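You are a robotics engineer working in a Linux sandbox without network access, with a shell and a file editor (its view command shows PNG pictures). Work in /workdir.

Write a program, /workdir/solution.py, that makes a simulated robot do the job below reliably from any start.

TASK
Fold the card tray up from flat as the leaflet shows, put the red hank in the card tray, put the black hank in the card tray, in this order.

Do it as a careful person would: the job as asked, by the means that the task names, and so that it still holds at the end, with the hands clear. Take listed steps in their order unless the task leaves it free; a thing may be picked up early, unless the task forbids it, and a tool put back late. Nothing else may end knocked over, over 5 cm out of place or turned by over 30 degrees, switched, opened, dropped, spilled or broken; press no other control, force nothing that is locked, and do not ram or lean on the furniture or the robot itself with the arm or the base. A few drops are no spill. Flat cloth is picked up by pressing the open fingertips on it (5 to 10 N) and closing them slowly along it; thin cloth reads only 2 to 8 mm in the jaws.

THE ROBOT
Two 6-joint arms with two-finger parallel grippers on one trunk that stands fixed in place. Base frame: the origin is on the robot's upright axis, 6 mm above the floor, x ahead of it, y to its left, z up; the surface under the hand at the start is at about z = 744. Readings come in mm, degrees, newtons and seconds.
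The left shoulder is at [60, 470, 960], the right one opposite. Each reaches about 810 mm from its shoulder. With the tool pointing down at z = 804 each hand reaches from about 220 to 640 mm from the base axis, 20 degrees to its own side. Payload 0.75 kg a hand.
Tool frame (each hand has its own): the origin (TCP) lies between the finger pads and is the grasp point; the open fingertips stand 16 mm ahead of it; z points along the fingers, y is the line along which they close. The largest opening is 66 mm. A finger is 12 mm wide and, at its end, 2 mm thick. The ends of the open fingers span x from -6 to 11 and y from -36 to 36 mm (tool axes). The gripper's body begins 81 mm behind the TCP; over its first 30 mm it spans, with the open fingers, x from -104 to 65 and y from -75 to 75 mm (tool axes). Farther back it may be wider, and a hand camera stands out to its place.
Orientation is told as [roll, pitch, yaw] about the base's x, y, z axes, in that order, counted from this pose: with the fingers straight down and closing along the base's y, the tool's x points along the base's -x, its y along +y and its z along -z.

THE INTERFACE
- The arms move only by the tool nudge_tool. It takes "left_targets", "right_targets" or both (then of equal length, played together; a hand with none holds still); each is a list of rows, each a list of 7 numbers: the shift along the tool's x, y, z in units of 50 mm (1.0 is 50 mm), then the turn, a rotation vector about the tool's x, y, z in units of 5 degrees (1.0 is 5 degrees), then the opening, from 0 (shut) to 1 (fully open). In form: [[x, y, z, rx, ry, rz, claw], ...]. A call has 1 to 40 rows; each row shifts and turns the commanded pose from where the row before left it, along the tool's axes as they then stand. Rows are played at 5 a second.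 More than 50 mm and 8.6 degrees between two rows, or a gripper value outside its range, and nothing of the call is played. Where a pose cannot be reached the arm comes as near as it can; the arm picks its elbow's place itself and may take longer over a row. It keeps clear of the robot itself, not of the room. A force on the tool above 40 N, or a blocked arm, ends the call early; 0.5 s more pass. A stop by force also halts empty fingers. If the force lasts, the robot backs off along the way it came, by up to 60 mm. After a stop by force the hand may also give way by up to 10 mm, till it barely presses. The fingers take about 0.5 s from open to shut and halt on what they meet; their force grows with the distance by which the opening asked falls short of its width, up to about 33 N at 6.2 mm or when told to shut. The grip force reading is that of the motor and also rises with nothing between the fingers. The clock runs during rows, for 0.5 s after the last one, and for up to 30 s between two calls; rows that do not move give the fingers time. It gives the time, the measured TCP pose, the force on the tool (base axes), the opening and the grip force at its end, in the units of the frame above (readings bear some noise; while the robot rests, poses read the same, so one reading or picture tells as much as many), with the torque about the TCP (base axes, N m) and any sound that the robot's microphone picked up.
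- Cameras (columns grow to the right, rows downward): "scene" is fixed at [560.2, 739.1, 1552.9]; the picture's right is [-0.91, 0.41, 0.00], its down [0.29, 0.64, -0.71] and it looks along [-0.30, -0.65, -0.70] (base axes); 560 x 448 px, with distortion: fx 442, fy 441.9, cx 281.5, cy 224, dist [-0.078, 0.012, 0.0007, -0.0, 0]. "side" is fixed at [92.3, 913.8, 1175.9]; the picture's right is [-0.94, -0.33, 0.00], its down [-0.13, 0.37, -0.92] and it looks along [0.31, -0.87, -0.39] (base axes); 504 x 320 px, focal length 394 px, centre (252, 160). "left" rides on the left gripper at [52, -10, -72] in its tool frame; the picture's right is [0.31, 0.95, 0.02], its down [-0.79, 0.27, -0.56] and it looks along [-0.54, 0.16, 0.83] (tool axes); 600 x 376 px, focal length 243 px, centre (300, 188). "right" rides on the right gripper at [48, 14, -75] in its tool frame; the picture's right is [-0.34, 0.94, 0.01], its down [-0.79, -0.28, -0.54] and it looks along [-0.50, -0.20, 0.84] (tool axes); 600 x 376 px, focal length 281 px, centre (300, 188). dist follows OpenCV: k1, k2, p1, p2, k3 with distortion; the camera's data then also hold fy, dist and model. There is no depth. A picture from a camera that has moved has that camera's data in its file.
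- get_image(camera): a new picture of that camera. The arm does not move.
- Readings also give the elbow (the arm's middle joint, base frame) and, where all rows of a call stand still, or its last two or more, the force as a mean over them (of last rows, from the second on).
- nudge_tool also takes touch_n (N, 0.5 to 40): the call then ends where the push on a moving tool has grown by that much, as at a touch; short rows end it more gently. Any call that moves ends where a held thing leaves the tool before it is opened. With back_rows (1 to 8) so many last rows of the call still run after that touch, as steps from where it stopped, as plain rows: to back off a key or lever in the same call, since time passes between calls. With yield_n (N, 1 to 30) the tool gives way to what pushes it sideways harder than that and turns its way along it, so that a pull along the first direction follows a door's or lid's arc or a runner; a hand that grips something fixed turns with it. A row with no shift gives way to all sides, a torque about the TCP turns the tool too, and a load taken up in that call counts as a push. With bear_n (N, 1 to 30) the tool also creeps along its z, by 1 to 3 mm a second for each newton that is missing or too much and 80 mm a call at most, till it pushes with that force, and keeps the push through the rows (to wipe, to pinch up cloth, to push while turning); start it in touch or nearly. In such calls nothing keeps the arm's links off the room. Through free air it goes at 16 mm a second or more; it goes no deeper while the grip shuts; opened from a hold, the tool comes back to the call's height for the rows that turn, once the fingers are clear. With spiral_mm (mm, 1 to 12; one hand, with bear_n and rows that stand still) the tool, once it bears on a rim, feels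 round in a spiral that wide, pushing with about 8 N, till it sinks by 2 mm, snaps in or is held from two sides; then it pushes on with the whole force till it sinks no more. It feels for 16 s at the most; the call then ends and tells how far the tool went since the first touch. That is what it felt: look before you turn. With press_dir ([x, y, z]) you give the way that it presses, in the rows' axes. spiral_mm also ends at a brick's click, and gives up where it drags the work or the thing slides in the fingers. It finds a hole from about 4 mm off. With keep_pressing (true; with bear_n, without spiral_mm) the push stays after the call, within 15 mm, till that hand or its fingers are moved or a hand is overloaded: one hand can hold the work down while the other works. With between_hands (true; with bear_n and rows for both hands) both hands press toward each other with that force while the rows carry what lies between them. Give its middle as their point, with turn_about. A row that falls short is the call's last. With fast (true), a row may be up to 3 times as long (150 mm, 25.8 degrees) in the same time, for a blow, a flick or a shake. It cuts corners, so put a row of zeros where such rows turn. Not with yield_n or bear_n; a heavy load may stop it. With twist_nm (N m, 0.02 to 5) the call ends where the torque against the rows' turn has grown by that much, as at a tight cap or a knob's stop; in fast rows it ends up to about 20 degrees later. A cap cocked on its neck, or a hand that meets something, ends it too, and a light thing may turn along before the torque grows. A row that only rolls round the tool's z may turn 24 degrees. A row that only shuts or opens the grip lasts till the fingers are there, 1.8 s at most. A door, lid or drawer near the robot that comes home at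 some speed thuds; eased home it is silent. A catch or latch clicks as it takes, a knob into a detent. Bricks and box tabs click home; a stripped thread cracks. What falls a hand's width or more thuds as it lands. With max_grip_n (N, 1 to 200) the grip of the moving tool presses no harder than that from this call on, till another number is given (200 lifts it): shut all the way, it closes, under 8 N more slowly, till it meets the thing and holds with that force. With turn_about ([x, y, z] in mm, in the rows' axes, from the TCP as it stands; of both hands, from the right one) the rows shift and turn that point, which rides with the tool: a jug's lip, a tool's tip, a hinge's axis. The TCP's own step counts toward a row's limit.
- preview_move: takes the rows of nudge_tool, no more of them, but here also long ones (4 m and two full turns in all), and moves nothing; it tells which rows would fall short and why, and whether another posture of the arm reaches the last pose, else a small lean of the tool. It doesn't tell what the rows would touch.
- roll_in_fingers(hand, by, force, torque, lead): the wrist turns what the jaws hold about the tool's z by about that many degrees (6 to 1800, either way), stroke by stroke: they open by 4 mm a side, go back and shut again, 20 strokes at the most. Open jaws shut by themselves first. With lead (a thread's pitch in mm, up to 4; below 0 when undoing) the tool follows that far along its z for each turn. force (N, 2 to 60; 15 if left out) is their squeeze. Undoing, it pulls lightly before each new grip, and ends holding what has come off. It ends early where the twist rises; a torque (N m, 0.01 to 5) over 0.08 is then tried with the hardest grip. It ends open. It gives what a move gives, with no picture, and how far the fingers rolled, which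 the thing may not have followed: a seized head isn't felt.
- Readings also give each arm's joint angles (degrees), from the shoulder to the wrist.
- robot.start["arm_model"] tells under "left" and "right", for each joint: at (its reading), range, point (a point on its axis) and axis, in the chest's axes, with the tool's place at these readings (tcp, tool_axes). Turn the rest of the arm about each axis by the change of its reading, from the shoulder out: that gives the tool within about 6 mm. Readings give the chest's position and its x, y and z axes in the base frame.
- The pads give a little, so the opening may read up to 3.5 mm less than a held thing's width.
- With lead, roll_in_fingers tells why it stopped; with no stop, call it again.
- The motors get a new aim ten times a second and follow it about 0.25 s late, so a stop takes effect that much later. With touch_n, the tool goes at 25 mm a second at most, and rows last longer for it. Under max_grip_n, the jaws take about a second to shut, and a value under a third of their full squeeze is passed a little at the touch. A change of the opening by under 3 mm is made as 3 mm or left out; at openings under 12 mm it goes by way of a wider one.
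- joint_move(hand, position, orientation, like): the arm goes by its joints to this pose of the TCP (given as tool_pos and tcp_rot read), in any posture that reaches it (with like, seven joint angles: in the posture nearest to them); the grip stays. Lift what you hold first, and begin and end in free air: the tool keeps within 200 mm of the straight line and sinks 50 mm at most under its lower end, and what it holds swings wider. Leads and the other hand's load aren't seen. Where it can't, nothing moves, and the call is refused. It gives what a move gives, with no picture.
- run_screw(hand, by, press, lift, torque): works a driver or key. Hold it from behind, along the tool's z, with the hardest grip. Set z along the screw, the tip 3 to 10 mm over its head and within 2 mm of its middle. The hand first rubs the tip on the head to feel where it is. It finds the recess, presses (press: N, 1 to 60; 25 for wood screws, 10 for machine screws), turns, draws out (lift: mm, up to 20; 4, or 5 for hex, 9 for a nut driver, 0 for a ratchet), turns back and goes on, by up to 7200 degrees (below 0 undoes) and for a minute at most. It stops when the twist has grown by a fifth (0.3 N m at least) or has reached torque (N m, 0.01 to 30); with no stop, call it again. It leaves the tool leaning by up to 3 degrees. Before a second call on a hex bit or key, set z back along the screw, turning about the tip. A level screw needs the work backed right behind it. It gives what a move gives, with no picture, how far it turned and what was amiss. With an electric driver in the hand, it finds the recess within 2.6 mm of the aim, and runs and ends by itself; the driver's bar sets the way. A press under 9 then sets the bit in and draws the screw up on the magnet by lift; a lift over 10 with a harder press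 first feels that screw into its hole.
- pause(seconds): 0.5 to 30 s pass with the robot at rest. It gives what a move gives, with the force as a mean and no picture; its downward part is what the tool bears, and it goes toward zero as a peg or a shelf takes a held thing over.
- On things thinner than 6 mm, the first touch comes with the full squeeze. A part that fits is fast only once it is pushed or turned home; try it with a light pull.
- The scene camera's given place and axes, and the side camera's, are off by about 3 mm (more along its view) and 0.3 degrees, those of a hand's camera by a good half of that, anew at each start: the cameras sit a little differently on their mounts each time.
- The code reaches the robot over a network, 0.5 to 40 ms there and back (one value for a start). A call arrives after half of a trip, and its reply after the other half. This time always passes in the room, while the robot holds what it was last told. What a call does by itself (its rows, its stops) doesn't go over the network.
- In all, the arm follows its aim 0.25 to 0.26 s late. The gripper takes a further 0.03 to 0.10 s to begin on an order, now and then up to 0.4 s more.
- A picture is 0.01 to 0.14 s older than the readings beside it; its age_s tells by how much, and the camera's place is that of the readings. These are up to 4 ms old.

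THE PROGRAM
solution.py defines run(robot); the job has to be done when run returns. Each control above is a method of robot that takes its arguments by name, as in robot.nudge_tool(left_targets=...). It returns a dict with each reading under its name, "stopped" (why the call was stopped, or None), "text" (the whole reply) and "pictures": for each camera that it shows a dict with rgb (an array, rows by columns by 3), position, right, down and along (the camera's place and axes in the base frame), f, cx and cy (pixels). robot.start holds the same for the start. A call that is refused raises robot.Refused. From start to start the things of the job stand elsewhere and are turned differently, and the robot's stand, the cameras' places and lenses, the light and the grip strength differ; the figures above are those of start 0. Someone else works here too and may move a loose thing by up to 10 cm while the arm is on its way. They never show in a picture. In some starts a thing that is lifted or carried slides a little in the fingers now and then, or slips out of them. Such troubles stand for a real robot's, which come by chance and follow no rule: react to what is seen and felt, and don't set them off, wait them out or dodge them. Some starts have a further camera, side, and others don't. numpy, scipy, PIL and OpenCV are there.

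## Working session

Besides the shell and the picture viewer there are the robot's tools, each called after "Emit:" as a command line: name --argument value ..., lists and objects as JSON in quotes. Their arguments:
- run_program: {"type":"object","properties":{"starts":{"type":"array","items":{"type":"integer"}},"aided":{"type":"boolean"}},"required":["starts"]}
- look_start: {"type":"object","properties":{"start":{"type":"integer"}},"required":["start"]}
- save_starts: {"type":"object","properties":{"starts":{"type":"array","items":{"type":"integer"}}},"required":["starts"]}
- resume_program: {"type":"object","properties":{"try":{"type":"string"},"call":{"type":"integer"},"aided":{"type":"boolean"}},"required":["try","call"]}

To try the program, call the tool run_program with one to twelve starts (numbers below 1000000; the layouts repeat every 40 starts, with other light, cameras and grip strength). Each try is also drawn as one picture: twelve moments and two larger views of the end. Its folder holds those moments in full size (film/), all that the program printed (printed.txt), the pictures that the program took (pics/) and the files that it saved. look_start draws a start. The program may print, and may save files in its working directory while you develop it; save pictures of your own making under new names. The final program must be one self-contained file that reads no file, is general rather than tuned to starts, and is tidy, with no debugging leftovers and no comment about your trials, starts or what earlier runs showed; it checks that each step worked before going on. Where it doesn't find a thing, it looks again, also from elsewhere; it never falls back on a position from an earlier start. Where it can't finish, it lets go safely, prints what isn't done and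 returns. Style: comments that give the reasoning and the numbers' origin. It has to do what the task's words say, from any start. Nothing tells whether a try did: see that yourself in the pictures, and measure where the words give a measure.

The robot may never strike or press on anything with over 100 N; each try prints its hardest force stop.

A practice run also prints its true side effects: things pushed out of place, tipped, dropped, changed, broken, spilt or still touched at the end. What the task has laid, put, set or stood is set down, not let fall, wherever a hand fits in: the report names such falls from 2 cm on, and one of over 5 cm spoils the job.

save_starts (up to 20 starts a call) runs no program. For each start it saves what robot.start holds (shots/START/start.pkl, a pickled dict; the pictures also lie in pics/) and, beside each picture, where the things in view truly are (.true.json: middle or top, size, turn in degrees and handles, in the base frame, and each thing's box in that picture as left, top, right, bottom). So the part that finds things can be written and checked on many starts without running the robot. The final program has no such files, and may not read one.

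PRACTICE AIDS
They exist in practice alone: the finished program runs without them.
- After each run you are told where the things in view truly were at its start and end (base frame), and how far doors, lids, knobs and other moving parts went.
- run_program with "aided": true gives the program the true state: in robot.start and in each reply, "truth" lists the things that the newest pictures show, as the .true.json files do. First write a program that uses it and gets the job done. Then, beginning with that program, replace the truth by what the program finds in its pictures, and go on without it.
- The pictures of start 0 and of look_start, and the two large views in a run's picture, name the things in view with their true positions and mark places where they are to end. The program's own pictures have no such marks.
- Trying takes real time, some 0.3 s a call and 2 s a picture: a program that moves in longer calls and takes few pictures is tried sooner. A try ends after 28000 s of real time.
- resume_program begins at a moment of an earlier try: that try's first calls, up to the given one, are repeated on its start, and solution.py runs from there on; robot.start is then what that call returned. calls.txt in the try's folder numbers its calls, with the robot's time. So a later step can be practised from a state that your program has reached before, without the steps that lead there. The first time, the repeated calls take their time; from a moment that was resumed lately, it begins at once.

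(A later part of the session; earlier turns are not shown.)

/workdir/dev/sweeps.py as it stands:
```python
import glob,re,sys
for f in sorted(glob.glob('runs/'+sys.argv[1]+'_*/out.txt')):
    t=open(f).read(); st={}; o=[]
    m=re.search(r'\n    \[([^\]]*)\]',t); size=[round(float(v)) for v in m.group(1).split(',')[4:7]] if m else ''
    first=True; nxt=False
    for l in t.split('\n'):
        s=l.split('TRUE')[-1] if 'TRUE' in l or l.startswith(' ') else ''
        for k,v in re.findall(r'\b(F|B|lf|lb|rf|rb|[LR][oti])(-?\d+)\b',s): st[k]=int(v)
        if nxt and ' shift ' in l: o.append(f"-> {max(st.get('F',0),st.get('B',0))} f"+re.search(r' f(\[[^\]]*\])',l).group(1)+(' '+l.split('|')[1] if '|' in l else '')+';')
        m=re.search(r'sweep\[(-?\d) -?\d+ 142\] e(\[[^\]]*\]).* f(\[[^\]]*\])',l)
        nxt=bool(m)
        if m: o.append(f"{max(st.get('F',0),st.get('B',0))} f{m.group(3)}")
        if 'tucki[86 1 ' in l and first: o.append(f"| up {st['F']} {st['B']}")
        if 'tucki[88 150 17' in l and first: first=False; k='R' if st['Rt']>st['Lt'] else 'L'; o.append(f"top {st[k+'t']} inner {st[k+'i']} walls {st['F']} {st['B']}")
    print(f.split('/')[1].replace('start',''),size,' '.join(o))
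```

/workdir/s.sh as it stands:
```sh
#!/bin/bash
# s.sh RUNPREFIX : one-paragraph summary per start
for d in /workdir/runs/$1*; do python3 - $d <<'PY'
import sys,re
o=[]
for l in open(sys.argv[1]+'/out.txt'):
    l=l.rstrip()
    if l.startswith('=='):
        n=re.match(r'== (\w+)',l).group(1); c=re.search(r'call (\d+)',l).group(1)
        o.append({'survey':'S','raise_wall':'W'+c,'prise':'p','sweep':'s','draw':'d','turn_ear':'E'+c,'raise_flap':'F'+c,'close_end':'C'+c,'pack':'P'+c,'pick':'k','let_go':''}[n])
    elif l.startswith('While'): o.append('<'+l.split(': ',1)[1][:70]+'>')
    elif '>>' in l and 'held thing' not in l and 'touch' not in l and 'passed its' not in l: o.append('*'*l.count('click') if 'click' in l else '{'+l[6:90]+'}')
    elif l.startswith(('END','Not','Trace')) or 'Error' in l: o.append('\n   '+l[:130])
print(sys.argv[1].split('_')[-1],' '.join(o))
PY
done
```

Emit:
run_program --starts '[203,126,195,143,83,77,43,123]' --aided true

```text
start 203: the program ran to its end; ended at 909 s after 592 calls; force stops 0; side effects: none; picture: runs/070_start203/film.png
truly, at the start (base frame, mm): card tray middle [500.0, -19.0, 755.0], turned 92.0 degrees; red hank middle [430.0, 360.0, 766.0], turned -168.0 degrees; card tray inside top [495.0, -20.0, 757.0], turned 92.0 degrees; black hank middle [469.0, -422.0, 766.0], turned -66.0 degrees; card tray right back ear middle [389.0, 107.0, 755.0], turned to 0.0 degrees (shut 90.0, open 0.0); card tray right inner wall middle [494.0, 179.0, 755.0], turned to 0.0 degrees (shut 90.0, open 0.0); card tray right wall top middle [495.0, 145.0, 755.0], turned to 0.0 degrees (shut 90.0, open 0.0); card tray right outer wall middle [496.0, 111.0, 755.0], turned to 0.0 degrees (shut 90.0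, open 0.0); card tray back wall middle [391.0, -23.0, 755.0], turned to 0.0 degrees (shut 90.0, open 0.0); card tray right front ear middle [603.0, 114.0, 755.0], turned to 0.0 degrees (shut 90.0, open 0.0); card tray left back ear middle [396.0, -153.0, 755.0], turned to 0.0 degrees (shut 90.0, open 0.0); card tray front wall middle [608.0, -16.0, 755.0], turned to 0.0 degrees (shut 90.0, open 0.0); card tray left outer wall middle [503.0, -149.0, 755.0], turned to 0.0 degrees (shut 90.0, open 0.0); card tray left wall top middle [504.0, -184.0, 755.0], turned to 0.0 degrees (shut 90.0, open 0.0); card tray left inner wall middle [505.0, -218.0, 755.0], turned to 0.0 degrees (shut 90.0, open 0.0)
truly, at the end (base frame, mm): card tray middle [444.0, -15.0, 755.0], turned 92.0 degrees; red hank middle [477.0, -12.0, 769.0], turned -87.0 degrees; card tray inside top [440.0, -15.0, 757.0], turned 92.0 degrees; black hank middle [411.0, -22.0, 769.0], turned 91.0 degrees; card tray right wall top middle [440.0, 81.0, 818.0], turned to 83.7 degrees (shut 90.0, open 0.0); card tray right outer wall middle [440.0, 84.0, 786.0], turned to 89.6 degrees (shut 90.0, open 0.0); card tray back wall middle [367.0, -18.0, 786.0], turned to 89.3 degrees (shut 90.0, open 0.0); card tray left wall top middle [448.0, -110.0, 818.0], turned to 83.9 degrees (shut 90.0, open 0.0); card tray left inner wall middle [448.0, -107.0, 787.0], turned to 95.4 degrees (shut 90.0, open 0.0)
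truly, parts that move: card tray right back ear turns from 90 (shut) to 0 (open) degrees: 0 at the start, -25.7 to 139.8 on the way, 89.6 at the end; card tray right inner wall turns from 90 (shut) to 0 (open) degrees: 0 at the start, 0 to 106.2 on the way, 95.6 at the end; card tray right wall top turns from 90 (shut) to 0 (open) degrees: 0 at the start, 0 to 98.5 on the way, 83.7 at the end; card tray right outer wall turns from 90 (shut) to 0 (open) degrees: 0 at the start, 0 to 90.4 on the way, 89.6 at the end; card tray back wall turns from 90 (shut) to 0 (open) degrees: 0 at the start, 0 to 147.3 on the way, 89.3 at the end; card tray right front ear turns from 90 (shut) to 0 (open) degrees: 0 at the start, -27.9 to 138.3 on the way, 89.6 at the end; card tray left back ear turns from 90 (shut) to 0 (open) degrees: 0 at the start, -25.7 to 141.8 on the way, 89.6 at the end; card tray front wall turns from 90 (shut) to 0 (open) degrees: 0 at the start, 0 to 147 on the way, 89.3 at the end

start 126: the program ran to its end; ended at 647 s after 419 calls; force stops 1, the hardest at 44 N; side effects: none; picture: runs/070_start126/film.png
truly, at the start (base frame, mm): card tray middle [424.0, -84.0, 742.0], turned -88.0 degrees; red hank middle [310.0, 282.0, 753.0], turned 108.0 degrees; card tray inside top [428.0, -83.0, 743.0], turned -88.0 degrees; black hank middle [445.0, -429.0, 753.0], turned -93.0 degrees; card tray left front ear middle [322.0, 55.0, 742.0], turned to 0.0 degrees (shut 90.0, open 0.0); card tray left wall top middle [417.0, 92.0, 742.0], turned to 0.0 degrees (shut 90.0, open 0.0); card tray left outer wall middle [418.0, 60.0, 742.0], turned to 0.0 degrees (shut 90.0, open 0.0); card tray left inner wall middle [415.0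, 123.0, 742.0], turned to 0.0 degrees (shut 90.0, open 0.0); card tray right front ear middle [333.0, -230.0, 742.0], turned to 0.0 degrees (shut 90.0, open 0.0); card tray right outer wall middle [430.0, -227.0, 742.0], turned to 0.0 degrees (shut 90.0, open 0.0); card tray right wall top middle [431.0, -259.0, 742.0], turned to 0.0 degrees (shut 90.0, open 0.0); card tray right inner wall middle [432.0, -290.0, 742.0], turned to 0.0 degrees (shut 90.0, open 0.0); card tray front wall middle [326.0, -87.0, 742.0], turned to 0.0 degrees (shut 90.0, open 0.0); card tray left back ear middle [514.0, 63.0, 742.0], turned to 0.0 degrees (shut 90.0, open 0.0); card tray right back ear middle [526.0, -222.0, 742.0], turned to 0.0 degrees (shut 90.0, open 0.0); card tray back wall middle [522.0, -80.0, 742.0], turned to 0.0 degrees (shut 90.0, open 0.0)
truly, at the end (base frame, mm): card tray middle [395.0, -27.0, 742.0], turned -88.0 degrees; red hank middle [310.0, 282.0, 753.0], turned 108.0 degrees; card tray inside top [398.0, -27.0, 744.0], turned -88.0 degrees; black hank middle [445.0, -429.0, 753.0], turned -93.0 degrees; card tray left front ear middle [349.0, 88.0, 773.0], turned to 82.4 degrees (shut 90.0, open 0.0); card tray right inner wall middle [400.0, -234.0, 744.0], turned to 0.0 degrees (shut 90.0, open 0.0); card tray left inner wall middle [389.0, 179.0, 742.0], turned to -0.0 degrees (shut 90.0, open 0.0); card tray right wall top middle [399.0, -203.0, 743.0], turned to 1.2 degrees (shut 90.0, open 0.0); card tray left wall top middle [390.0, 148.0, 742.0], turned to 0.3 degrees (shut 90.0, open 0.0); card tray right front ear middle [355.0, -144.0, 774.0], turned to 82.0 degrees (shut 90.0, open 0.0); card tray left outer wall middle [391.0, 116.0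, 742.0], turned to 0.4 degrees (shut 90.0, open 0.0); card tray right outer wall middle [399.0, -171.0, 743.0], turned to -0.0 degrees (shut 90.0, open 0.0); card tray left back ear middle [437.0, 91.0, 775.0], turned to 80.9 degrees (shut 90.0, open 0.0); card tray front wall middle [321.0, -29.0, 771.0], turned to 81.9 degrees (shut 90.0, open 0.0); card tray right back ear middle [488.0, -164.0, 766.0], turned to -27.4 degrees (shut 90.0, open 0.0)
truly, parts that move: card tray left front ear turns from 90 (shut) to 0 (open) degrees: 0 at the start, -16.5 to 141.4 on the way, 82.4 at the end; card tray left wall top turns from 90 (shut) to 0 (open) degrees: 0 at the start, 0 to 0.3 on the way, 0.3 at the end; card tray left outer wall turns from 90 (shut) to 0 (open) degrees: 0 at the start, 0 to 0.8 on the way, 0.4 at the end; card tray left inner wall turns from 90 (shut) to 0 (open) degrees: 0 at the start, 0 to 0 on the way, -0 at the end; card tray right front ear turns from 90 (shut) to 0 (open) degrees: 0 at the start, -16.5 to 140.9 on the way, 82 at the end; card tray right outer wall turns from 90 (shut) to 0 (open) degrees: 0 at the start, 0 to 0.1 on the way, -0 at the end; card tray right wall top turns from 90 (shut) to 0 (open) degrees: 0 at the start, 0 to 1.4 on the way, 1.2 at the end; card tray right inner wall turns from 90 (shut) to 0 (open) degrees: 0 at the start, 0 to 0 on the way, 0 at the end

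start 195: the program ran to its end; ended at 854 s after 555 calls; force stops 0; side effects: none; picture: runs/070_start195/film.png
truly, at the start (base frame, mm): card tray middle [401.0, -117.0, 743.0], turned -79.0 degrees; red hank middle [325.0, 247.0, 754.0], turned -111.0 degrees; card tray inside top [406.0, -116.0, 745.0], turned -79.0 degrees; black hank middle [347.0, -461.0, 754.0], turned 120.0 degrees; card tray left inner wall middle [361.0, 82.0, 743.0], turned to 0.0 degrees (shut 90.0, open 0.0); card tray left wall top middle [368.0, 50.0, 743.0], turned to 0.0 degrees (shut 90.0, open 0.0); card tray left outer wall middle [374.0, 18.0, 743.0], turned to 0.0 degrees (shut 90.0, open 0.0); card tray left front ear middle [270.0, -1.0, 743.0], turned to 0.0 degrees (shut 90.0, open 0.0); card tray left back ear middle [477.0, 41.0, 743.0], turned to 0.0 degrees (shut 90.0, open 0.0); card tray front wall middle [297.0, -138.0, 743.0], turned to 0.0 degrees (shut 90.0, open 0.0); card tray right front ear middle [326.0, -275.0, 743.0], turned to 0.0 degrees (shut 90.0, open 0.0); card tray back wall middle [506.0, -96.0, 743.0], turned to 0.0 degrees (shut 90.0, open 0.0); card tray right wall top middle [435.0, -284.0, 743.0], turned to 0.0 degrees (shut 90.0, open 0.0); card tray right outer wall middle [429.0, -252.0, 743.0], turned to 0.0 degrees (shut 90.0, open 0.0); card tray right inner wall middle [441.0, -315.0, 743.0], turned to 0.0 degrees (shut 90.0, open 0.0); card tray right back ear middle [532.0, -233.0, 743.0], turned to 0.0 degrees (shut 90.0, open 0.0)
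truly, at the end (base frame, mm): card tray middle [360.0, -61.0, 743.0], turned -88.0 degrees; red hank middle [395.0, -54.0, 757.0], turned 94.0 degrees; card tray inside top [364.0, -61.0, 745.0], turned -88.0 degrees; black hank middle [324.0, -65.0, 757.0], turned -86.0 degrees; card tray right wall top middle [364.0, -166.0, 802.0], turned to 83.3 degrees (shut 90.0, open 0.0); card tray right outer wall middle [364.0, -169.0, 773.0], turned to 89.6 degrees (shut 90.0, open 0.0); card tray right inner wall middle [364.0, -162.0, 774.0], turned to 95.9 degrees (shut 90.0, open 0.0); card tray front wall middle [282.0, -64.0, 773.0], turned to 89.3 degrees (shut 90.0, open 0.0)
truly, parts that move: card tray left inner wall turns from 90 (shut) to 0 (open) degrees: 0 at the start, 0 to 109.8 on the way, 95.7 at the end; card tray left wall top turns from 90 (shut) to 0 (open) degrees: 0 at the start, -0.1 to 98.9 on the way, 83.5 at the end; card tray left outer wall turns from 90 (shut) to 0 (open) degrees: 0 at the start, 0 to 90.5 on the way, 89.5 at the end; card tray left front ear turns from 90 (shut) to 0 (open) degrees: 0 at the start, -26.8 to 141.2 on the way, 89.6 at the end; card tray left back ear turns from 90 (shut) to 0 (open) degrees: 0 at the start, -26.9 to 138.7 on the way, 89.6 at the end; card tray front wall turns from 90 (shut) to 0 (open) degrees: 0 at the start, 0 to 145.9 on the way, 89.3 at the end; card tray right front ear turns from 90 (shut) to 0 (open) degrees: 0 at the start, -26.8 to 141.3 on the way, 89.6 at the end; card tray back wall turns from 90 (shut) to 0 (open) degrees: 0 at the start, 0 to 146 on the way, 89.3 at the end

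start 143: the program ran to its end; ended at 925 s after 622 calls; force stops 0; side effects: none; picture: runs/070_start143/film.png
truly, at the start (base frame, mm): card tray middle [385.0, -21.0, 758.0], turned -86.0 degrees; red hank middle [388.0, 296.0, 769.0], turned 32.0 degrees; card tray inside top [389.0, -21.0, 759.0], turned -86.0 degrees; black hank middle [506.0, -379.0, 769.0], turned -169.0 degrees; card tray left outer wall middle [375.0, 122.0, 758.0], turned to 0.0 degrees (shut 90.0, open 0.0); card tray left front ear middle [277.0, 118.0, 758.0], turned to 0.0 degrees (shut 90.0, open 0.0); card tray left wall top middle [373.0, 151.0, 758.0], turned to 0.0 degrees (shut 90.0, open 0.0); card tray left inner wall middle [371.0, 180.0, 758.0], turned to 0.0 degrees (shut 90.0, open 0.0); card tray front wall middle [285.0, -28.0, 758.0], turned to 0.0 degrees (shut 90.0, open 0.0); card tray left back ear middle [473.0, 131.0, 758.0], turned to 0.0 degrees (shut 90.0, open 0.0); card tray right front ear middle [296.0, -174.0, 758.0], turned to 0.0 degrees (shut 90.0, open 0.0); card tray back wall middle [484.0, -15.0, 758.0], turned to 0.0 degrees (shut 90.0, open 0.0); card tray right outer wall middle [394.0, -164.0, 758.0], turned to 0.0 degrees (shut 90.0, open 0.0); card tray right wall top middle [396.0, -194.0, 758.0], turned to 0.0 degrees (shut 90.0, open 0.0); card tray right inner wall middle [398.0, -223.0, 758.0], turned to 0.0 degrees (shut 90.0, open 0.0); card tray right back ear middle [492.0, -161.0, 758.0], turned to 0.0 degrees (shut 90.0, open 0.0)
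truly, at the end (base frame, mm): card tray middle [397.0, -22.0, 758.0], turned -81.0 degrees; red hank middle [432.0, -10.0, 772.0], turned -78.0 degrees; card tray inside top [401.0, -21.0, 759.0], turned -81.0 degrees; black hank middle [364.0, -31.0, 772.0], turned -78.0 degrees; card tray left wall top middle [379.0, 90.0, 811.0], turned to 83.6 degrees (shut 90.0, open 0.0); card tray left outer wall middle [378.0, 94.0, 784.0], turned to 89.5 degrees (shut 90.0, open 0.0); card tray left inner wall middle [379.0, 87.0, 785.0], turned to 95.5 degrees (shut 90.0, open 0.0); card tray right wall top middle [415.0, -134.0, 811.0], turned to 83.4 degrees (shut 90.0, open 0.0); card tray right inner wall middle [414.0, -131.0, 785.0], turned to 95.8 degrees (shut 90.0, open 0.0); card tray front wall middle [324.0, -34.0, 784.0], turned to 89.4 degrees (shut 90.0, open 0.0)
truly, parts that move: card tray left outer wall turns from 90 (shut) to 0 (open) degrees: 0 at the start, 0 to 90.5 on the way, 89.5 at the end; card tray left front ear turns from 90 (shut) to 0 (open) degrees: 0 at the start, -17.9 to 140.5 on the way, 89.6 at the end; card tray left wall top turns from 90 (shut) to 0 (open) degrees: 0 at the start, 0 to 98.5 on the way, 83.6 at the end; card tray left inner wall turns from 90 (shut) to 0 (open) degrees: 0 at the start, 0 to 109.8 on the way, 95.5 at the end; card tray front wall turns from 90 (shut) to 0 (open) degrees: 0 at the start, 0 to 142.5 on the way, 89.4 at the end; card tray left back ear turns from 90 (shut) to 0 (open) degrees: 0 at the start, -27.9 to 138.5 on the way, 89.6 at the end; card tray right front ear turns from 90 (shut) to 0 (open) degrees: 0 at the start, -17.9 to 141.6 on the way, 89.6 at the end; card tray back wall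 turns from 90 (shut) to 0 (open) degrees: 0 at the start, 0 to 146.6 on the way, 89.4 at the end

start 83: the program ran to its end; ended at 992 s after 645 calls; force stops 0; side effects: none; picture: runs/070_start83/film.png
truly, at the start (base frame, mm): card tray middle [500.0, -19.0, 755.0], turned 92.0 degrees; red hank middle [430.0, 360.0, 766.0], turned -168.0 degrees; card tray inside top [495.0, -20.0, 757.0], turned 92.0 degrees; black hank middle [469.0, -422.0, 766.0], turned -66.0 degrees; card tray right back ear middle [389.0, 107.0, 755.0], turned to 0.0 degrees (shut 90.0, open 0.0); card tray right wall top middle [495.0, 145.0, 755.0], turned to 0.0 degrees (shut 90.0, open 0.0); card tray right inner wall middle [494.0, 179.0, 755.0], turned to 0.0 degrees (shut 90.0, open 0.0); card tray right outer wall middle [496.0, 111.0, 755.0], turned to 0.0 degrees (shut 90.0, open 0.0); card tray back wall middle [391.0, -23.0, 755.0], turned to 0.0 degrees (shut 90.0, open 0.0); card tray left back ear middle [396.0, -153.0, 755.0], turned to 0.0 degrees (shut 90.0, open 0.0); card tray right front ear middle [603.0, 114.0, 755.0], turned to 0.0 degrees (shut 90.0, open 0.0); card tray left outer wall middle [503.0, -149.0, 755.0], turned to 0.0 degrees (shut 90.0, open 0.0); card tray left wall top middle [504.0, -184.0, 755.0], turned to 0.0 degrees (shut 90.0, open 0.0); card tray left inner wall middle [505.0, -218.0, 755.0], turned to 0.0 degrees (shut 90.0, open 0.0); card tray front wall middle [608.0, -16.0, 755.0], turned to 0.0 degrees (shut 90.0, open 0.0)
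truly, at the end (base frame, mm): card tray middle [449.0, -41.0, 755.0], turned 89.0 degrees; red hank middle [483.0, -39.0, 769.0], turned -88.0 degrees; card tray inside top [444.0, -41.0, 757.0], turned 89.0 degrees; black hank middle [412.0, -47.0, 769.0], turned 92.0 degrees; card tray left wall top middle [448.0, -137.0, 818.0], turned to 82.4 degrees (shut 90.0, open 0.0); card tray right wall top middle [450.0, 54.0, 818.0], turned to 83.6 degrees (shut 90.0, open 0.0); card tray left outer wall middle [448.0, -140.0, 786.0], turned to 89.6 degrees (shut 90.0, open 0.0); card tray left inner wall middle [448.0, -133.0, 788.0], turned to 96.9 degrees (shut 90.0, open 0.0); card tray right outer wall middle [450.0, 57.0, 786.0], turned to 89.6 degrees (shut 90.0, open 0.0); card tray right inner wall middle [450.0, 50.0, 787.0], turned to 95.7 degrees (shut 90.0, open 0.0); card tray back wall middle [371.0, -41.0, 786.0], turned to 89.3 degrees (shut 90.0, open 0.0)
truly, parts that move: card tray right back ear turns from 90 (shut) to 0 (open) degrees: 0 at the start, -25.4 to 139.9 on the way, 89.6 at the end; card tray right wall top turns from 90 (shut) to 0 (open) degrees: 0 at the start, 0 to 100 on the way, 83.6 at the end; card tray right inner wall turns from 90 (shut) to 0 (open) degrees: 0 at the start, 0 to 108.5 on the way, 95.7 at the end; card tray right outer wall turns from 90 (shut) to 0 (open) degrees: 0 at the start, 0 to 90.4 on the way, 89.6 at the end; card tray back wall turns from 90 (shut) to 0 (open) degrees: 0 at the start, 0 to 147.2 on the way, 89.3 at the end; card tray left back ear turns from 90 (shut) to 0 (open) degrees: 0 at the start, -25.4 to 142 on the way, 89.6 at the end; card tray right front ear turns from 90 (shut)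 to 0 (open) degrees: 0 at the start, -32 to 139.8 on the way, 89.6 at the end; card tray left outer wall turns from 90 (shut) to 0 (open) degrees: 0 at the start, 0 to 90.4 on the way, 89.6 at the end

start 77: the program ran to its end; ended at 964 s after 657 calls; force stops 1, the hardest at 40 N; side effects: none; picture: runs/070_start77/film.png
truly, at the start (base frame, mm): card tray middle [484.0, -21.0, 754.0], turned -94.0 degrees; red hank middle [397.0, 352.0, 764.0], turned 179.0 degrees; card tray inside top [488.0, -21.0, 756.0], turned -94.0 degrees; black hank middle [477.0, -306.0, 764.0], turned 158.0 degrees; card tray left front ear middle [392.0, 115.0, 754.0], turned to 0.0 degrees (shut 90.0, open 0.0); card tray left inner wall middle [497.0, 164.0, 754.0], turned to 0.0 degrees (shut 90.0, open 0.0); card tray left wall top middle [495.0, 135.0, 754.0], turned to 0.0 degrees (shut 90.0, open 0.0); card tray left outer wall middle [493.0, 104.0, 754.0], turned to 0.0 degrees (shut 90.0, open 0.0); card tray front wall middle [381.0, -14.0, 754.0], turned to 0.0 degrees (shut 90.0, open 0.0); card tray right front ear middle [373.0, -143.0, 754.0], turned to 0.0 degrees (shut 90.0, open 0.0); card tray left back ear middle [594.0, 101.0, 754.0], turned to 0.0 degrees (shut 90.0, open 0.0); card tray right outer wall middle [475.0, -146.0, 754.0], turned to 0.0 degrees (shut 90.0, open 0.0); card tray right wall top middle [473.0, -176.0, 754.0], turned to 0.0 degrees (shut 90.0, open 0.0); card tray right inner wall middle [471.0, -206.0, 754.0], turned to 0.0 degrees (shut 90.0, open 0.0); card tray back wall middle [587.0, -28.0, 754.0], turned to 0.0 degrees (shut 90.0, open 0.0); card tray right back ear middle [576.0, -157.0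, 754.0], turned to 0.0 degrees (shut 90.0, open 0.0)
truly, at the end (base frame, mm): card tray middle [436.0, -41.0, 754.0], turned -92.0 degrees; red hank middle [472.0, -42.0, 767.0], turned 89.0 degrees; card tray inside top [440.0, -41.0, 756.0], turned -92.0 degrees; black hank middle [399.0, -37.0, 767.0], turned 90.0 degrees; card tray right wall top middle [433.0, -137.0, 808.0], turned to 83.6 degrees (shut 90.0, open 0.0); card tray right outer wall middle [433.0, -140.0, 781.0], turned to 89.5 degrees (shut 90.0, open 0.0); card tray left wall top middle [439.0, 54.0, 808.0], turned to 83.2 degrees (shut 90.0, open 0.0); card tray right inner wall middle [433.0, -133.0, 782.0], turned to 95.6 degrees (shut 90.0, open 0.0); card tray left outer wall middle [439.0, 57.0, 781.0], turned to 89.5 degrees (shut 90.0, open 0.0); card tray left inner wall middle [439.0, 50.0, 782.0], turned to 96.0 degrees (shut 90.0, open 0.0); card tray front wall middle [360.0, -39.0, 781.0], turned to 89.4 degrees (shut 90.0, open 0.0)
truly, parts that move: card tray left front ear turns from 90 (shut) to 0 (open) degrees: 0 at the start, -27.3 to 142.1 on the way, 89.6 at the end; card tray left inner wall turns from 90 (shut) to 0 (open) degrees: 0 at the start, 0 to 110.4 on the way, 96 at the end; card tray left wall top turns from 90 (shut) to 0 (open) degrees: 0 at the start, 0 to 100.4 on the way, 83.2 at the end; card tray left outer wall turns from 90 (shut) to 0 (open) degrees: 0 at the start, 0 to 90.5 on the way, 89.5 at the end; card tray front wall turns from 90 (shut) to 0 (open) degrees: 0 at the start, 0 to 146 on the way, 89.4 at the end; card tray right front ear turns from 90 (shut) to 0 (open) degrees: 0 at the start, -27.3 to 141.1 on the way, 89.6 at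 the end; card tray left back ear turns from 90 (shut) to 0 (open) degrees: 0 at the start, -28.7 to 138.8 on the way, 89.6 at the end; card tray right outer wall turns from 90 (shut) to 0 (open) degrees: 0 at the start, 0 to 90.5 on the way, 89.5 at the end

start 43: the program ran to its end; ended at 1015 s after 667 calls; force stops 0; side effects: none; picture: runs/070_start43/film.png
truly, at the start (base frame, mm): card tray middle [500.0, -20.0, 755.0], turned 92.0 degrees; red hank middle [430.0, 359.0, 766.0], turned -168.0 degrees; card tray inside top [495.0, -20.0, 757.0], turned 92.0 degrees; black hank middle [469.0, -422.0, 766.0], turned -66.0 degrees; card tray right back ear middle [389.0, 107.0, 755.0], turned to 0.0 degrees (shut 90.0, open 0.0); card tray left back ear middle [396.0, -153.0, 755.0], turned to 0.0 degrees (shut 90.0, open 0.0); card tray back wall middle [391.0, -23.0, 755.0], turned to 0.0 degrees (shut 90.0, open 0.0); card tray right wall top middle [495.0, 145.0, 755.0], turned to 0.0 degrees (shut 90.0, open 0.0); card tray right outer wall middle [496.0, 110.0, 755.0], turned to 0.0 degrees (shut 90.0, open 0.0); card tray right inner wall middle [494.0, 179.0, 755.0], turned to 0.0 degrees (shut 90.0, open 0.0); card tray left outer wall middle [503.0, -150.0, 755.0], turned to 0.0 degrees (shut 90.0, open 0.0); card tray left wall top middle [504.0, -184.0, 755.0], turned to 0.0 degrees (shut 90.0, open 0.0); card tray left inner wall middle [505.0, -218.0, 755.0], turned to 0.0 degrees (shut 90.0, open 0.0); card tray right front ear middle [603.0, 114.0, 755.0], turned to 0.0 degrees (shut 90.0, open 0.0); card tray front wall middle [608.0, -16.0, 755.0], turned to 0.0 degrees (shut 90.0, open 0.0); card tray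 left front ear middle [610.0, -146.0, 755.0], turned to 0.0 degrees (shut 90.0, open 0.0)
truly, at the end (base frame, mm): card tray middle [444.0, -25.0, 755.0], turned 92.0 degrees; red hank middle [475.0, -23.0, 769.0], turned -85.0 degrees; card tray inside top [439.0, -25.0, 757.0], turned 92.0 degrees; black hank middle [407.0, -31.0, 769.0], turned 95.0 degrees; card tray right wall top middle [441.0, 70.0, 818.0], turned to 82.9 degrees (shut 90.0, open 0.0); card tray right outer wall middle [440.0, 74.0, 786.0], turned to 89.6 degrees (shut 90.0, open 0.0); card tray left wall top middle [447.0, -121.0, 818.0], turned to 83.2 degrees (shut 90.0, open 0.0); card tray right inner wall middle [441.0, 67.0, 788.0], turned to 96.4 degrees (shut 90.0, open 0.0); card tray back wall middle [366.0, -28.0, 786.0], turned to 89.2 degrees (shut 90.0, open 0.0); card tray left outer wall middle [447.0, -124.0, 786.0], turned to 89.6 degrees (shut 90.0, open 0.0); card tray left inner wall middle [447.0, -117.0, 788.0], turned to 96.1 degrees (shut 90.0, open 0.0)
truly, parts that move: card tray right back ear turns from 90 (shut) to 0 (open) degrees: 0 at the start, -27.9 to 141.4 on the way, 89.6 at the end; card tray left back ear turns from 90 (shut) to 0 (open) degrees: 0 at the start, -13.2 to 141.6 on the way, 89.6 at the end; card tray back wall turns from 90 (shut) to 0 (open) degrees: 0 at the start, 0 to 146.9 on the way, 89.2 at the end; card tray right wall top turns from 90 (shut) to 0 (open) degrees: 0 at the start, 0 to 97.9 on the way, 82.9 at the end; card tray right outer wall turns from 90 (shut) to 0 (open) degrees: 0 at the start, -0.1 to 90.4 on the way, 89.6 at the end; card tray right inner wall turns from 90 (shut) to 0 (open) degrees: 0 at the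 start, 0 to 110.8 on the way, 96.4 at the end; card tray left outer wall turns from 90 (shut) to 0 (open) degrees: 0 at the start, 0 to 90.4 on the way, 89.6 at the end; card tray left wall top turns from 90 (shut) to 0 (open) degrees: 0 at the start, 0 to 99.9 on the way, 83.2 at the end

start 123: the program ran to its end; ended at 1195 s after 778 calls; force stops 2, the hardest at 49 N; side effects: none; picture: runs/070_start123/film.png
truly, at the start (base frame, mm): card tray middle [500.0, -20.0, 755.0], turned 92.0 degrees; red hank middle [430.0, 359.0, 766.0], turned -168.0 degrees; card tray inside top [495.0, -20.0, 757.0], turned 92.0 degrees; black hank middle [469.0, -422.0, 766.0], turned -66.0 degrees; card tray right back ear middle [389.0, 107.0, 755.0], turned to 0.0 degrees (shut 90.0, open 0.0); card tray left back ear middle [396.0, -153.0, 755.0], turned to 0.0 degrees (shut 90.0, open 0.0); card tray back wall middle [391.0, -23.0, 755.0], turned to 0.0 degrees (shut 90.0, open 0.0); card tray right wall top middle [495.0, 145.0, 755.0], turned to 0.0 degrees (shut 90.0, open 0.0); card tray right outer wall middle [496.0, 110.0, 755.0], turned to 0.0 degrees (shut 90.0, open 0.0); card tray right inner wall middle [494.0, 179.0, 755.0], turned to 0.0 degrees (shut 90.0, open 0.0); card tray left outer wall middle [503.0, -150.0, 755.0], turned to 0.0 degrees (shut 90.0, open 0.0); card tray left wall top middle [504.0, -184.0, 755.0], turned to 0.0 degrees (shut 90.0, open 0.0); card tray left inner wall middle [505.0, -218.0, 755.0], turned to 0.0 degrees (shut 90.0, open 0.0); card tray right front ear middle [603.0, 114.0, 755.0], turned to 0.0 degrees (shut 90.0, open 0.0); card tray left front ear middle [610.0, -146.0, 755.0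], turned to 0.0 degrees (shut 90.0, open 0.0); card tray front wall middle [608.0, -16.0, 755.0], turned to 0.0 degrees (shut 90.0, open 0.0)
truly, at the end (base frame, mm): card tray middle [448.0, -35.0, 755.0], turned 92.0 degrees; red hank middle [482.0, -31.0, 769.0], turned -86.0 degrees; card tray inside top [443.0, -35.0, 757.0], turned 92.0 degrees; black hank middle [414.0, -42.0, 769.0], turned 94.0 degrees; card tray right wall top middle [443.0, 61.0, 818.0], turned to 84.1 degrees (shut 90.0, open 0.0); card tray left wall top middle [452.0, -130.0, 818.0], turned to 83.2 degrees (shut 90.0, open 0.0); card tray right outer wall middle [443.0, 64.0, 786.0], turned to 89.6 degrees (shut 90.0, open 0.0); card tray left outer wall middle [452.0, -133.0, 786.0], turned to 89.6 degrees (shut 90.0, open 0.0); card tray left inner wall middle [452.0, -126.0, 788.0], turned to 96.1 degrees (shut 90.0, open 0.0); card tray back wall middle [370.0, -38.0, 786.0], turned to 89.4 degrees (shut 90.0, open 0.0)
truly, parts that move: card tray right back ear turns from 90 (shut) to 0 (open) degrees: 0 at the start, -34.9 to 141.4 on the way, 89.6 at the end; card tray left back ear turns from 90 (shut) to 0 (open) degrees: 0 at the start, -34.9 to 141.8 on the way, 89.6 at the end; card tray back wall turns from 90 (shut) to 0 (open) degrees: 0 at the start, 0 to 148.6 on the way, 89.4 at the end; card tray right wall top turns from 90 (shut) to 0 (open) degrees: 0 at the start, 0 to 99.2 on the way, 84.1 at the end; card tray right outer wall turns from 90 (shut) to 0 (open) degrees: 0 at the start, 0 to 90.4 on the way, 89.6 at the end; card tray right inner wall turns from 90 (shut) to 0 (open) degrees: 0 at the start, 0 to 109.3 on the way, 95.2 at the end; card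 tray left outer wall turns from 90 (shut) to 0 (open) degrees: 0 at the start, 0 to 90.4 on the way, 89.6 at the end; card tray left wall top turns from 90 (shut) to 0 (open) degrees: 0 at the start, 0 to 99.4 on the way, 83.2 at the end
```

```bash
cd /workdir; bash s.sh 070; python dev/sweeps.py 070
```

```text
start123 S W31 p s W102 d p p s E205 d E243 d E281 d E319 F334 d F371 C393 C476 <stopped in row 13 (right hand): the force on the tool passed its limit>  C502 <stopped in row 6 (right hand): the force on the tool passed its limit >  C548 ** C620 d ** P693 k P728 d k 
   END call 778 t=1195 real=1560 F89 B89 lf90 lb90 rf90 rb90 Lo90 Lt83 Li96 Ro90 Rt84 Ri95 |448,-35 y2
start126 S W31 p p s W121 d p p p s E237 E262 <stopped in row 5 (left hand): the force on the tool passed its limit a>  E281 E304 E329 E343 E357 E371 E385 E399  
   Not done: turn in the right back ear; raise the left flap; raise the right flap; close the right end; close the left end; put the  
   END call 419 t=647 real=875 F82 B77 lf82 lb81 rf82 rb-27 Rt1 |395,-27 y2
start143 S W31 p p s W117 p p s E210 E235 E250 E275 F290 F313 C335 C404 ** C466 ** P523 k <the red hank is not between the fingers>  P551 k P585 k 
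   END call 622 t=925 real=1289 F89 B89 lf90 lb90 rf90 rb90 Lo90 Lt84 Li96 Ro90 Rt83 Ri96 |397,-22 y9
start195 S W31 p p s W123 d p p s E224 E249 E264 E289 F304 F327 C349 ** C426 ** P484 k P519 k 
   END call 555 t=854 real=1130 F89 B89 lf90 lb90 rf90 rb90 Lo90 Lt84 Li96 Ro90 Rt83 Ri96 |360,-61 y2
start203 S W31 p s W102 d p p s E208 d E246 E261 d E299 F314 F337 d C374 d ** C463 ** P521 k P556 k 
   END call 592 t=909 real=1175 F89 B89 lf90 lb90 rf90 rb90 Lo90 Lt84 Li95 Ro90 Rt84 Ri96 |444,-15 y2
start43 S W31 p s W103 d p {132 ['left hand out of reach, : row 7 (row 7: joint 2 at its end (1 is at the should} <an arm fell short>  W145 d p p s E247 d E285 d E323 d E361 F376 F399 d C435 ** C513 d ** P582 k P617 d k 
   END call 667 t=1016 real=1307 F89 B89 lf90 lb90 rf90 rb90 Lo90 Lt83 Li96 Ro90 Rt83 Ri96 |444,-25 y2
start77 S W31 p p s W119 d p p s E220 d E258 d E296 d E334 F349 F372 C394 ** <stopped in row 2 (left hand): the force on the tool passed its limit a>  C463 C502 d ** P572 k P607 d k 
   END call 657 t=964 real=1244 F89 B89 lf90 lb90 rf90 rb90 Lo90 Lt83 Li96 Ro90 Rt84 Ri96 |436,-41 y-2
start83 S W31 p p s W121 d p p s E230 d E268 E283 d E321 F336 d F373 C395 d ** C490 d ** P560 k P595 d k 
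   END call 645 t=992 real=1287 F89 B89 lf90 lb90 rf90 rb90 Lo90 Lt82 Li97 Ro90 Rt84 Ri96 |449,-41 y-1
070_123 [197, 152, 63] 141 f[-5 -1 6] -> 148 f[2 4 14]; 141 f[2 -0 8] -> 147 f[4 -5 14]; | up 88 87 top 96 inner 31 walls 88 87
070_126 [229, 135, 57] 138 f[-1 2 10] -> 142 f[-0 4 12]; 142 f[6 4 8] -> 147 f[6 5 14];
070_143 [235, 145, 53] 141 f[3 -2 11] -> 144 f[4 0 16]; 140 f[-3 3 11] -> 142 f[1 4 13]; | up 82 85 top 99 inner 46 walls 86 86
070_195 [217, 152, 59] 141 f[-9 -1 7] -> 146 f[-1 1 14]; 139 f[1 -1 9] -> 144 f[3 2 14]; | up 85 85 top 96 inner 24 walls 86 86
070_203 [196, 151, 63] 142 f[-7 -5 8] -> 146 f[-1 -0 16]; 140 f[5 -4 8] -> 146 f[3 -4 14]; | up 86 86 top 99 inner 37 walls 86 86
070_43 [196, 151, 62] 141 f[-3 1 9] -> 146 f[3 6 14]; 138 f[4 -0 6] -> 146 f[5 -3 13]; | up 86 86 top 98 inner 12 walls 86 86
070_77 [198, 150, 54] 138 f[-11 5 7] -> 145 f[0 -6 14]; 142 f[1 -1 12] -> 146 f[2 2 16]; | up 85 86 top 93 inner 47 walls 87 87
070_83 [197, 152, 63] 141 f[-13 -6 8] -> 146 f[-3 -1 16]; 140 f[4 -2 5] -> 146 f[5 -5 14]; | up 86 86 top 92 inner 53 walls 86 86
```

```bash
cd /workdir && awk '/== sweep/{n++} n>=2' runs/070_start126/out.txt | cut -c1-200 | head -120
```

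```text
== sweep[-1 1 -45] call 214 t=305 real=407
look 219 [0.97] [392 -28 1] F82 B29 lf-5 rf-6  TRUE F82 B30 lf-5 lb1 rf-5 |394,-28 y1
 220 r sweep[1 -45 31 10] e[-1 -1 -2] [90 -47 13] f[-1 -0 1] g65.9 
 221 r sweep[1 -45 43] e[2 -2 -4] [79 -48 19] f[7 5 -3] g59.7 B42
 222 r sweep[1 -45 57] e[5 -4 -2] [75 -50 30] f[8 3 -5] g51.9 B54
 223 r sweep[1 -45 74] e[3 -4 -1] [59 -50 39] f[9 3 -6] g49.6 B74
 224 r sweep[1 -45 91] e[3 -4 1] [47 -50 47] f[10 4 -5] g49.7 B89
 225 r sweep[1 -45 108] e[6 -3 3] [37 -49 49] f[9 1 -3] g49.8 B102
 226 r sweep[1 -45 120] e[2 1 5] [24 -45 47] f[7 -1 -1] g49.6 B118
 227 r sweep[1 -45 135] e[-2 5 4] [11 -41 40] f[6 -1 5] g49.5 B135 lb-1 rb-1
 228 r sweep[1 -45 141] e[-1 5 3] [9 -41 36] f[4 0 13] g49.1 B140 lb-9 rb-9
 229 r sweep[1 -45 142] e[-2 5 3] [7 -41 35] f[6 4 8] g49.8 B142 lb-15 rb-15
 230 r shift [5 -41 31] f[6 5 14] g49.5 B147 lb-28 rb-28
 232 r sweep[1 -45 80 8] e[-11 -4 -12] [48 -50 31] f[-4 -2 1] g49.0 B92
look 237 [0.86] [392 -27 1] F82 B89 lf-5 lb-7 rf-5 rb-7  TRUE F82 B91 lf-5 lb-28 rf-5 rb-28 |394,-28 y1
== turn_ear[1 -1] call 237 t=341 real=459
room ear_needs (1,) [28]
 238 l shift [-7 40 3] f[-3 3 2] g0.0 
look 244 [0.87] [392 -26 1] F82 B89 lf-5 lb-7 rf-6 rb-7  TRUE F82 B91 lf-5 lb-28 rf-5 rb-28 |394,-28 y1
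 245 r holdi[0 -149 20] e[-3 -1 -1] [-3 -150 5] f[-2 -1 2] g0.0 
 246 r bear [-1 -149 2] f[-1 -4 22] g0.0 
 247 r bear [-1 -149 2] f[-5 -2 24] g0.0 
look 252 [0.86] [392 -28 1] F82 B89 lf-6 lb-8 rf-5 rb-7  TRUE F82 B91 lf-5 lb-28 rf-5 rb-28 |394,-28 y1
 253 l strad[-1 45 6] e[-2 -2 0] [-38 143 18] f[-4 3 1] g5.9 F83 lf43
 254 l strad[-1 120 6] e[4 4 0] [-22 91 14] f[-1 3 1] g5.8 F84 lf112 |395,-28 y1
 255 l strad[-1 135 6] e[1 -1 -1] [-34 76 13] f[-0 3 1] g5.8 F82 lf132
 256 l strad[-1 142 0] e[-2 -1 -3] [-40 73 11] f[6 -8 -0] g2.6 lf141 |394,-28 y1
 258 l strad[-1 85 66 107] e[-3 0 2] [-29 115 111] f[1 -1 -2] g66.0 F81 lf82
look 262 [0.87] [391 -28 1] F81 B89 lf82 lb-9 rf-5 rb-7  TRUE F81 B91 lf82 lb-28 rf-5 rb-28 |394,-28 y1
== turn_ear[1 1] call 262 t=384 real=517
room ear_needs (1,) [27]
look 267 [0.81] [392 -26 1] F81 B89 lf82 lb-10 rf-6 rb-7  TRUE F81 B91 lf82 lb-28 rf-5 rb-28 |394,-28 y1
 268 l strad[1 45 6] e[33 18 29] [69 162 46] f[5 7 20] g7.9 B80 lb3 Rt1
   >> 269 ['stopped in row 5 (left hand): the force on the tool passed its limit at 44 N (the readings are from after the stop); the commanded pose is now the mea']
 269 l strad[1 120 6] e[45 72 32] [71 162 46] f[-1 1 3] g7.0 lb0
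While trying to turn in the left back ear: stopped in row 5 (left hand): the force on the tool passed its limit at 44 N (the readings are from after the stop); the commanded pose is now the measured o
== let_go() call 269 t=396 real=535
 270 l shift [71 162 46] f[-4 2 -0] g21.0 B81 lb-10
look 279 [0.91] [392 -28 1] F81 B80 lf82 lb-11 rf-6 rb-10  TRUE F81 B81 lf82 lb-10 rf-5 rb-28 Rt1 |394,-28 y1
spot 281 red ('[308 281]', 109) ('[310 282 753]', 108.0, 0)
spot 281 black ('[444 -427]', 87) ('[445 -429 753]', 87.0, 0)
== turn_ear[1 1] call 281 t=408 real=552
room ear_needs (1,) [27]
look 286 [0.93] [392 -27 1] F81 B80 lf82 lb-11 rf-6 rb-10  TRUE F81 B81 lf82 lb-10 rf-5 rb-28 Rt1 |394,-28 y1
 287 r holdi[0 -149 20] e[-3 -2 -2] [-3 -152 4] f[0 -1 2] g0.0 
 288 r bear [-3 -152 2] f[-1 -2 23] g0.0 
 289 r bear [-3 -152 2] f[-3 -2 23] g0.0 
look 294 [0.87] [392 -27 1] F81 B78 lf82 lb-11 rf-7 rb-10  TRUE F81 B81 lf82 lb-10 rf-5 rb-28 Rt1 |394,-28 y1
 295 l strad[1 45 6] e[2 4 -4] [38 148 13] f[4 -2 -1] g6.0 B82 lb40
 296 l strad[1 120 6] e[-0 -3 4] [27 85 18] f[-3 4 1] g5.9 lb117
 297 l strad[1 135 6] e[-1 -1 -0] [33 76 14] f[-4 4 1] g5.9 lb129
 298 l strad[1 142 0] e[-2 -2 -2] [37 71 12] f[-2 4 0] g2.5 B83 lb139 |393,-28 y1
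 300 l strad[1 85 66 107] e[1 2 0] [27 117 110] f[0 -1 -2] g66.0 B84 lb81
look 304 [0.9] [391 -27 1] F81 B83 lf82 lb86 rf-6 rb-10  TRUE F81 B84 lf82 lb81 rf-5 rb-28 Rt1 |393,-28 y1
== turn_ear[-1 -1] call 304 t=449 real=610
room ear_needs (-1,) [43]
 305 r shift [-4 -152 3] f[-2 -1 2] g0.0 
look 311 [0.89] [391 -27 1] F80 B83 lf81 lb86 rf-6 rb-10  TRUE F81 B84 lf82 lb81 rf-5 rb-28 Rt1 |393,-28 y1
 312 l holdi[0 149 20] e[0 2 -0] [0 151 6] f[-1 1 2] g0.0 
 313 l bear [1 151 3] f[-0 3 23] g0.0 
 314 l bear [1 151 3] f[-3 2 22] g0.0 
look 319 [0.88] [391 -28 2] F80 B83 lf81 lb86 rf-7 rb-10  TRUE F81 B84 lf82 lb81 rf-5 rb-28 Rt1 |393,-28 y1
 320 r strad[-1 45 6] e[-1 0 0] [-37 -144 18] f[-3 -3 0] g6.3 F82 rf42
 321 r strad[-1 120 6] e[4 -4 -0] [-23 -91 14] f[-1 -3 0] g6.2 F84 rf110
 322 r strad[-1 135 6] e[0 1 -1] [-34 -77 14] f[-2 -4 1] g6.2 F82 rf130
 323 r strad[-1 142 0] e[-2 3 -1] [-40 -71 13] f[6 7 0] g2.6 rf141
 325 r strad[-1 85 66 107] e[-1 -0 1] [-27 -116 110] f[1 0 -2] g65.6 rf82
look 329 [0.89] [391 -27 1] F82 B83 lf81 lb86 rf86 rb-10  TRUE F82 B84 lf82 lb81 rf82 rb-28 Rt1 |393,-28 y1
== turn_ear[-1 1] call 329 t=491 real=674
room ear_needs (-1,) [43]
look 334 [0.87] [391 -28 2] F83 B82 lf81 lb86 rf87 rb-10  TRUE F82 B84 lf82 lb81 rf82 rb-28 Rt1 |393,-28 y1
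 335 r strad[1 45 6] e[-0 0 -2] [36 -144 16] f[3 3 -2] g5.1 B77 rb-33 Lo1 |393,-28 y1 t1
 336 r strad[1 120 6] e[1 0 1] [28 -87 15] f[-3 -3 2] g5.1 
 337 r strad[1 135 6] e[0 -1 0] [35 -78 14] f[-5 -3 0] g5.1 
 338 r strad[1 142 0] e[0 -0 -1] [39 -74 13] f[-4 -3 1] g0.0 
 339 r strad[1 85 66 107] e[-2 1 -1] [24 -114 108] f[0 1 -2] g66.0 
look 343 [0.89] [392 -28 2] F82 B76 lf81 lb86 rf86 rb-10  TRUE F82 B77 lf82 lb81 rf82 rb-33 Lo1 Rt1 |393,-28 y1 t1
== turn_ear[-1 1] call 343 t=514 real=708
room ear_needs (-1,) [43]
look 348 [0.85] [392 -28 2] F82 B76 lf81 lb86 rf86 rb-10  TRUE F82 B77 lf82 lb81 rf82 rb-33 Rt1 |393,-28 y1 t1
 349 r strad[1 45 6] e[-0 -1 -3] [36 -145 14] f[3 3 -1] g6.0 rb-32 Lo1
 350 r strad[1 120 6] e[1 1 2] [28 -87 16] f[-3 -3 0] g6.0 Lo0
 351 r strad[1 135 6] e[1 -0 0] [35 -78 14] f[-3 -4 1] g6.0 
 352 r strad[1 142 0] e[-1 -1 -0] [38 -75 14] f[-3 -4 1] g0.0 
 353 r strad[1 85 66 107] e[-1 1 -1] [24 -114 109] f[0 0 -2] g65.8 
look 357 [0.89] [392 -29 2] F82 B76 lf81 lb86 rf86 rb-10  TRUE F82 B77 lf82 lb81 rf82 rb-32 Rt1 |393,-28 y1 t1
== turn_ear[-1 1] call 357 t=538 real=740
room ear_needs (-1,) [43]
look 362 [0.85] [392 -28 2] F82 B76 lf81 lb86 rf86 rb-10  TRUE F82 B77 lf82 lb81 rf82 rb-32 Rt1 |393,-28 y1 t1
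 363 r strad[1 45 6] e[-1 -0 -2] [35 -145 16] f[4 3 -2] g6.7 
 364 r strad[1 120 6] e[2 0 2] [28 -87 16] f[-4 -4 1] g6.7 
 365 r strad[1 135 6] e[1 -1 -1] [35 -78 13] f[-3 -3 1] g6.7 
 366 r strad[1 142 0] e[-0 1 1] [38 -73 15] f[-4 -3 1] g0.0 
 367 r strad[1 85 66 107] e[-1 -0 -2] [25 -116 107] f[-1 -1 -2] g66.0 |394,-28 y1 t1
look 371 [0.89] [392 -29 2] F82 B76 lf81 lb86 rf86 rb-10  TRUE F82 B77 lf82 lb81 rf82 rb-32 Rt1 |394,-28 y1 t1
== turn_ear[-1 1] call 371 t=562 real=771
room ear_needs (-1,) [43]
look 376 [0.85] [392 -28 2] F82 B76 lf81 lb86 rf85 rb-10  TRUE F82 B77 lf82 lb81 rf82 rb-32 Rt1 |394,-28 y1 t1
 377 r strad[1 45 6] e[-1 -0 -2] [35 -145 15] f[5 3 -1] g5.6 rb-31
 378 r strad[1 120 6] e[3 -0 1] [30 -87 15] f[-3 -3 1] g5.6 
 379 r strad[1 135 6] e[-0 -1 0] [34 -78 14] f[-3 -3 1] g5.6 
 380 r strad[1 142 0] e[0 0 0] [39 -73 14] f[-4 -3 0] g0.0 
 381 r strad[1 85 66 107] e[-1 -0 -1] [25 -115 108] f[1 0 -1] g65.8 
look 385 [0.9] [392 -28 2] F82 B75 lf81 lb86 rf85 rb-10  TRUE F82 B77 lf82 lb81 rf82 rb-31 Rt1 |394,-28 y1 t1
== turn_ear[-1 1] call 385 t=586 real=802
room ear_needs (-1,) [43]
look 390 [0.85] [392 -28 2] F82 B75 lf81 lb86 rf85 rb-10  TRUE F82 B77 lf82 lb81 rf82 rb-31 Rt1 |394,-28 y1 t1
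 391 r strad[1 45 6] e[-1 -0 -2] [35 -145 15] f[4 3 -2] g5.6 B76
 392 r strad[1 120 6] e[2 1 1] [28 -87 15] f[-3 -3 0] g5.6 B77 rb-30
 393 r strad[1 135 6] e[1 -1 1] [35 -78 15] f[-4 -3 1] g5.6 
 394 r strad[1 142 0] e[-1 -0 -0] [38 -74 14] f[-4 -4 1] g0.0 
 395 r strad[1 85 66 107] e[-1 1 -1] [24 -114 108] f[1 0 -2] g66.0 
look 399 [0.9] [392 -28 2] F82 B75 lf80 lb86 rf85 rb-10  TRUE F82 B77 lf82 lb81 rf82 rb-30 Rt1 |394,-28 y1 t1
== turn_ear[-1 1] call 399 t=610 real=834
room ear_needs (-1,) [43]
look 404 [0.87] [392 -28 2] F82 B75 lf80 lb86 rf85 rb-10  TRUE F82 B77 lf82 lb81 rf82 rb-30 Rt1 |394,-28 y1 t1
 405 r strad[1 45 6] e[-0 0 -2] [35 -144 15] f[3 4 -2] g6.5 B76
 406 r strad[1 120 6] e[2 -0 2] [29 -88 16] f[-4 -3 2] g6.5 B77
 407 r strad[1 135 6] e[0 -0 -1] [34 -78 13] f[-3 -3 1] g6.5 
 408 r strad[1 142 0] e[-0 1 1] [38 -73 15] f[-3 -2 1] g0.0 
```

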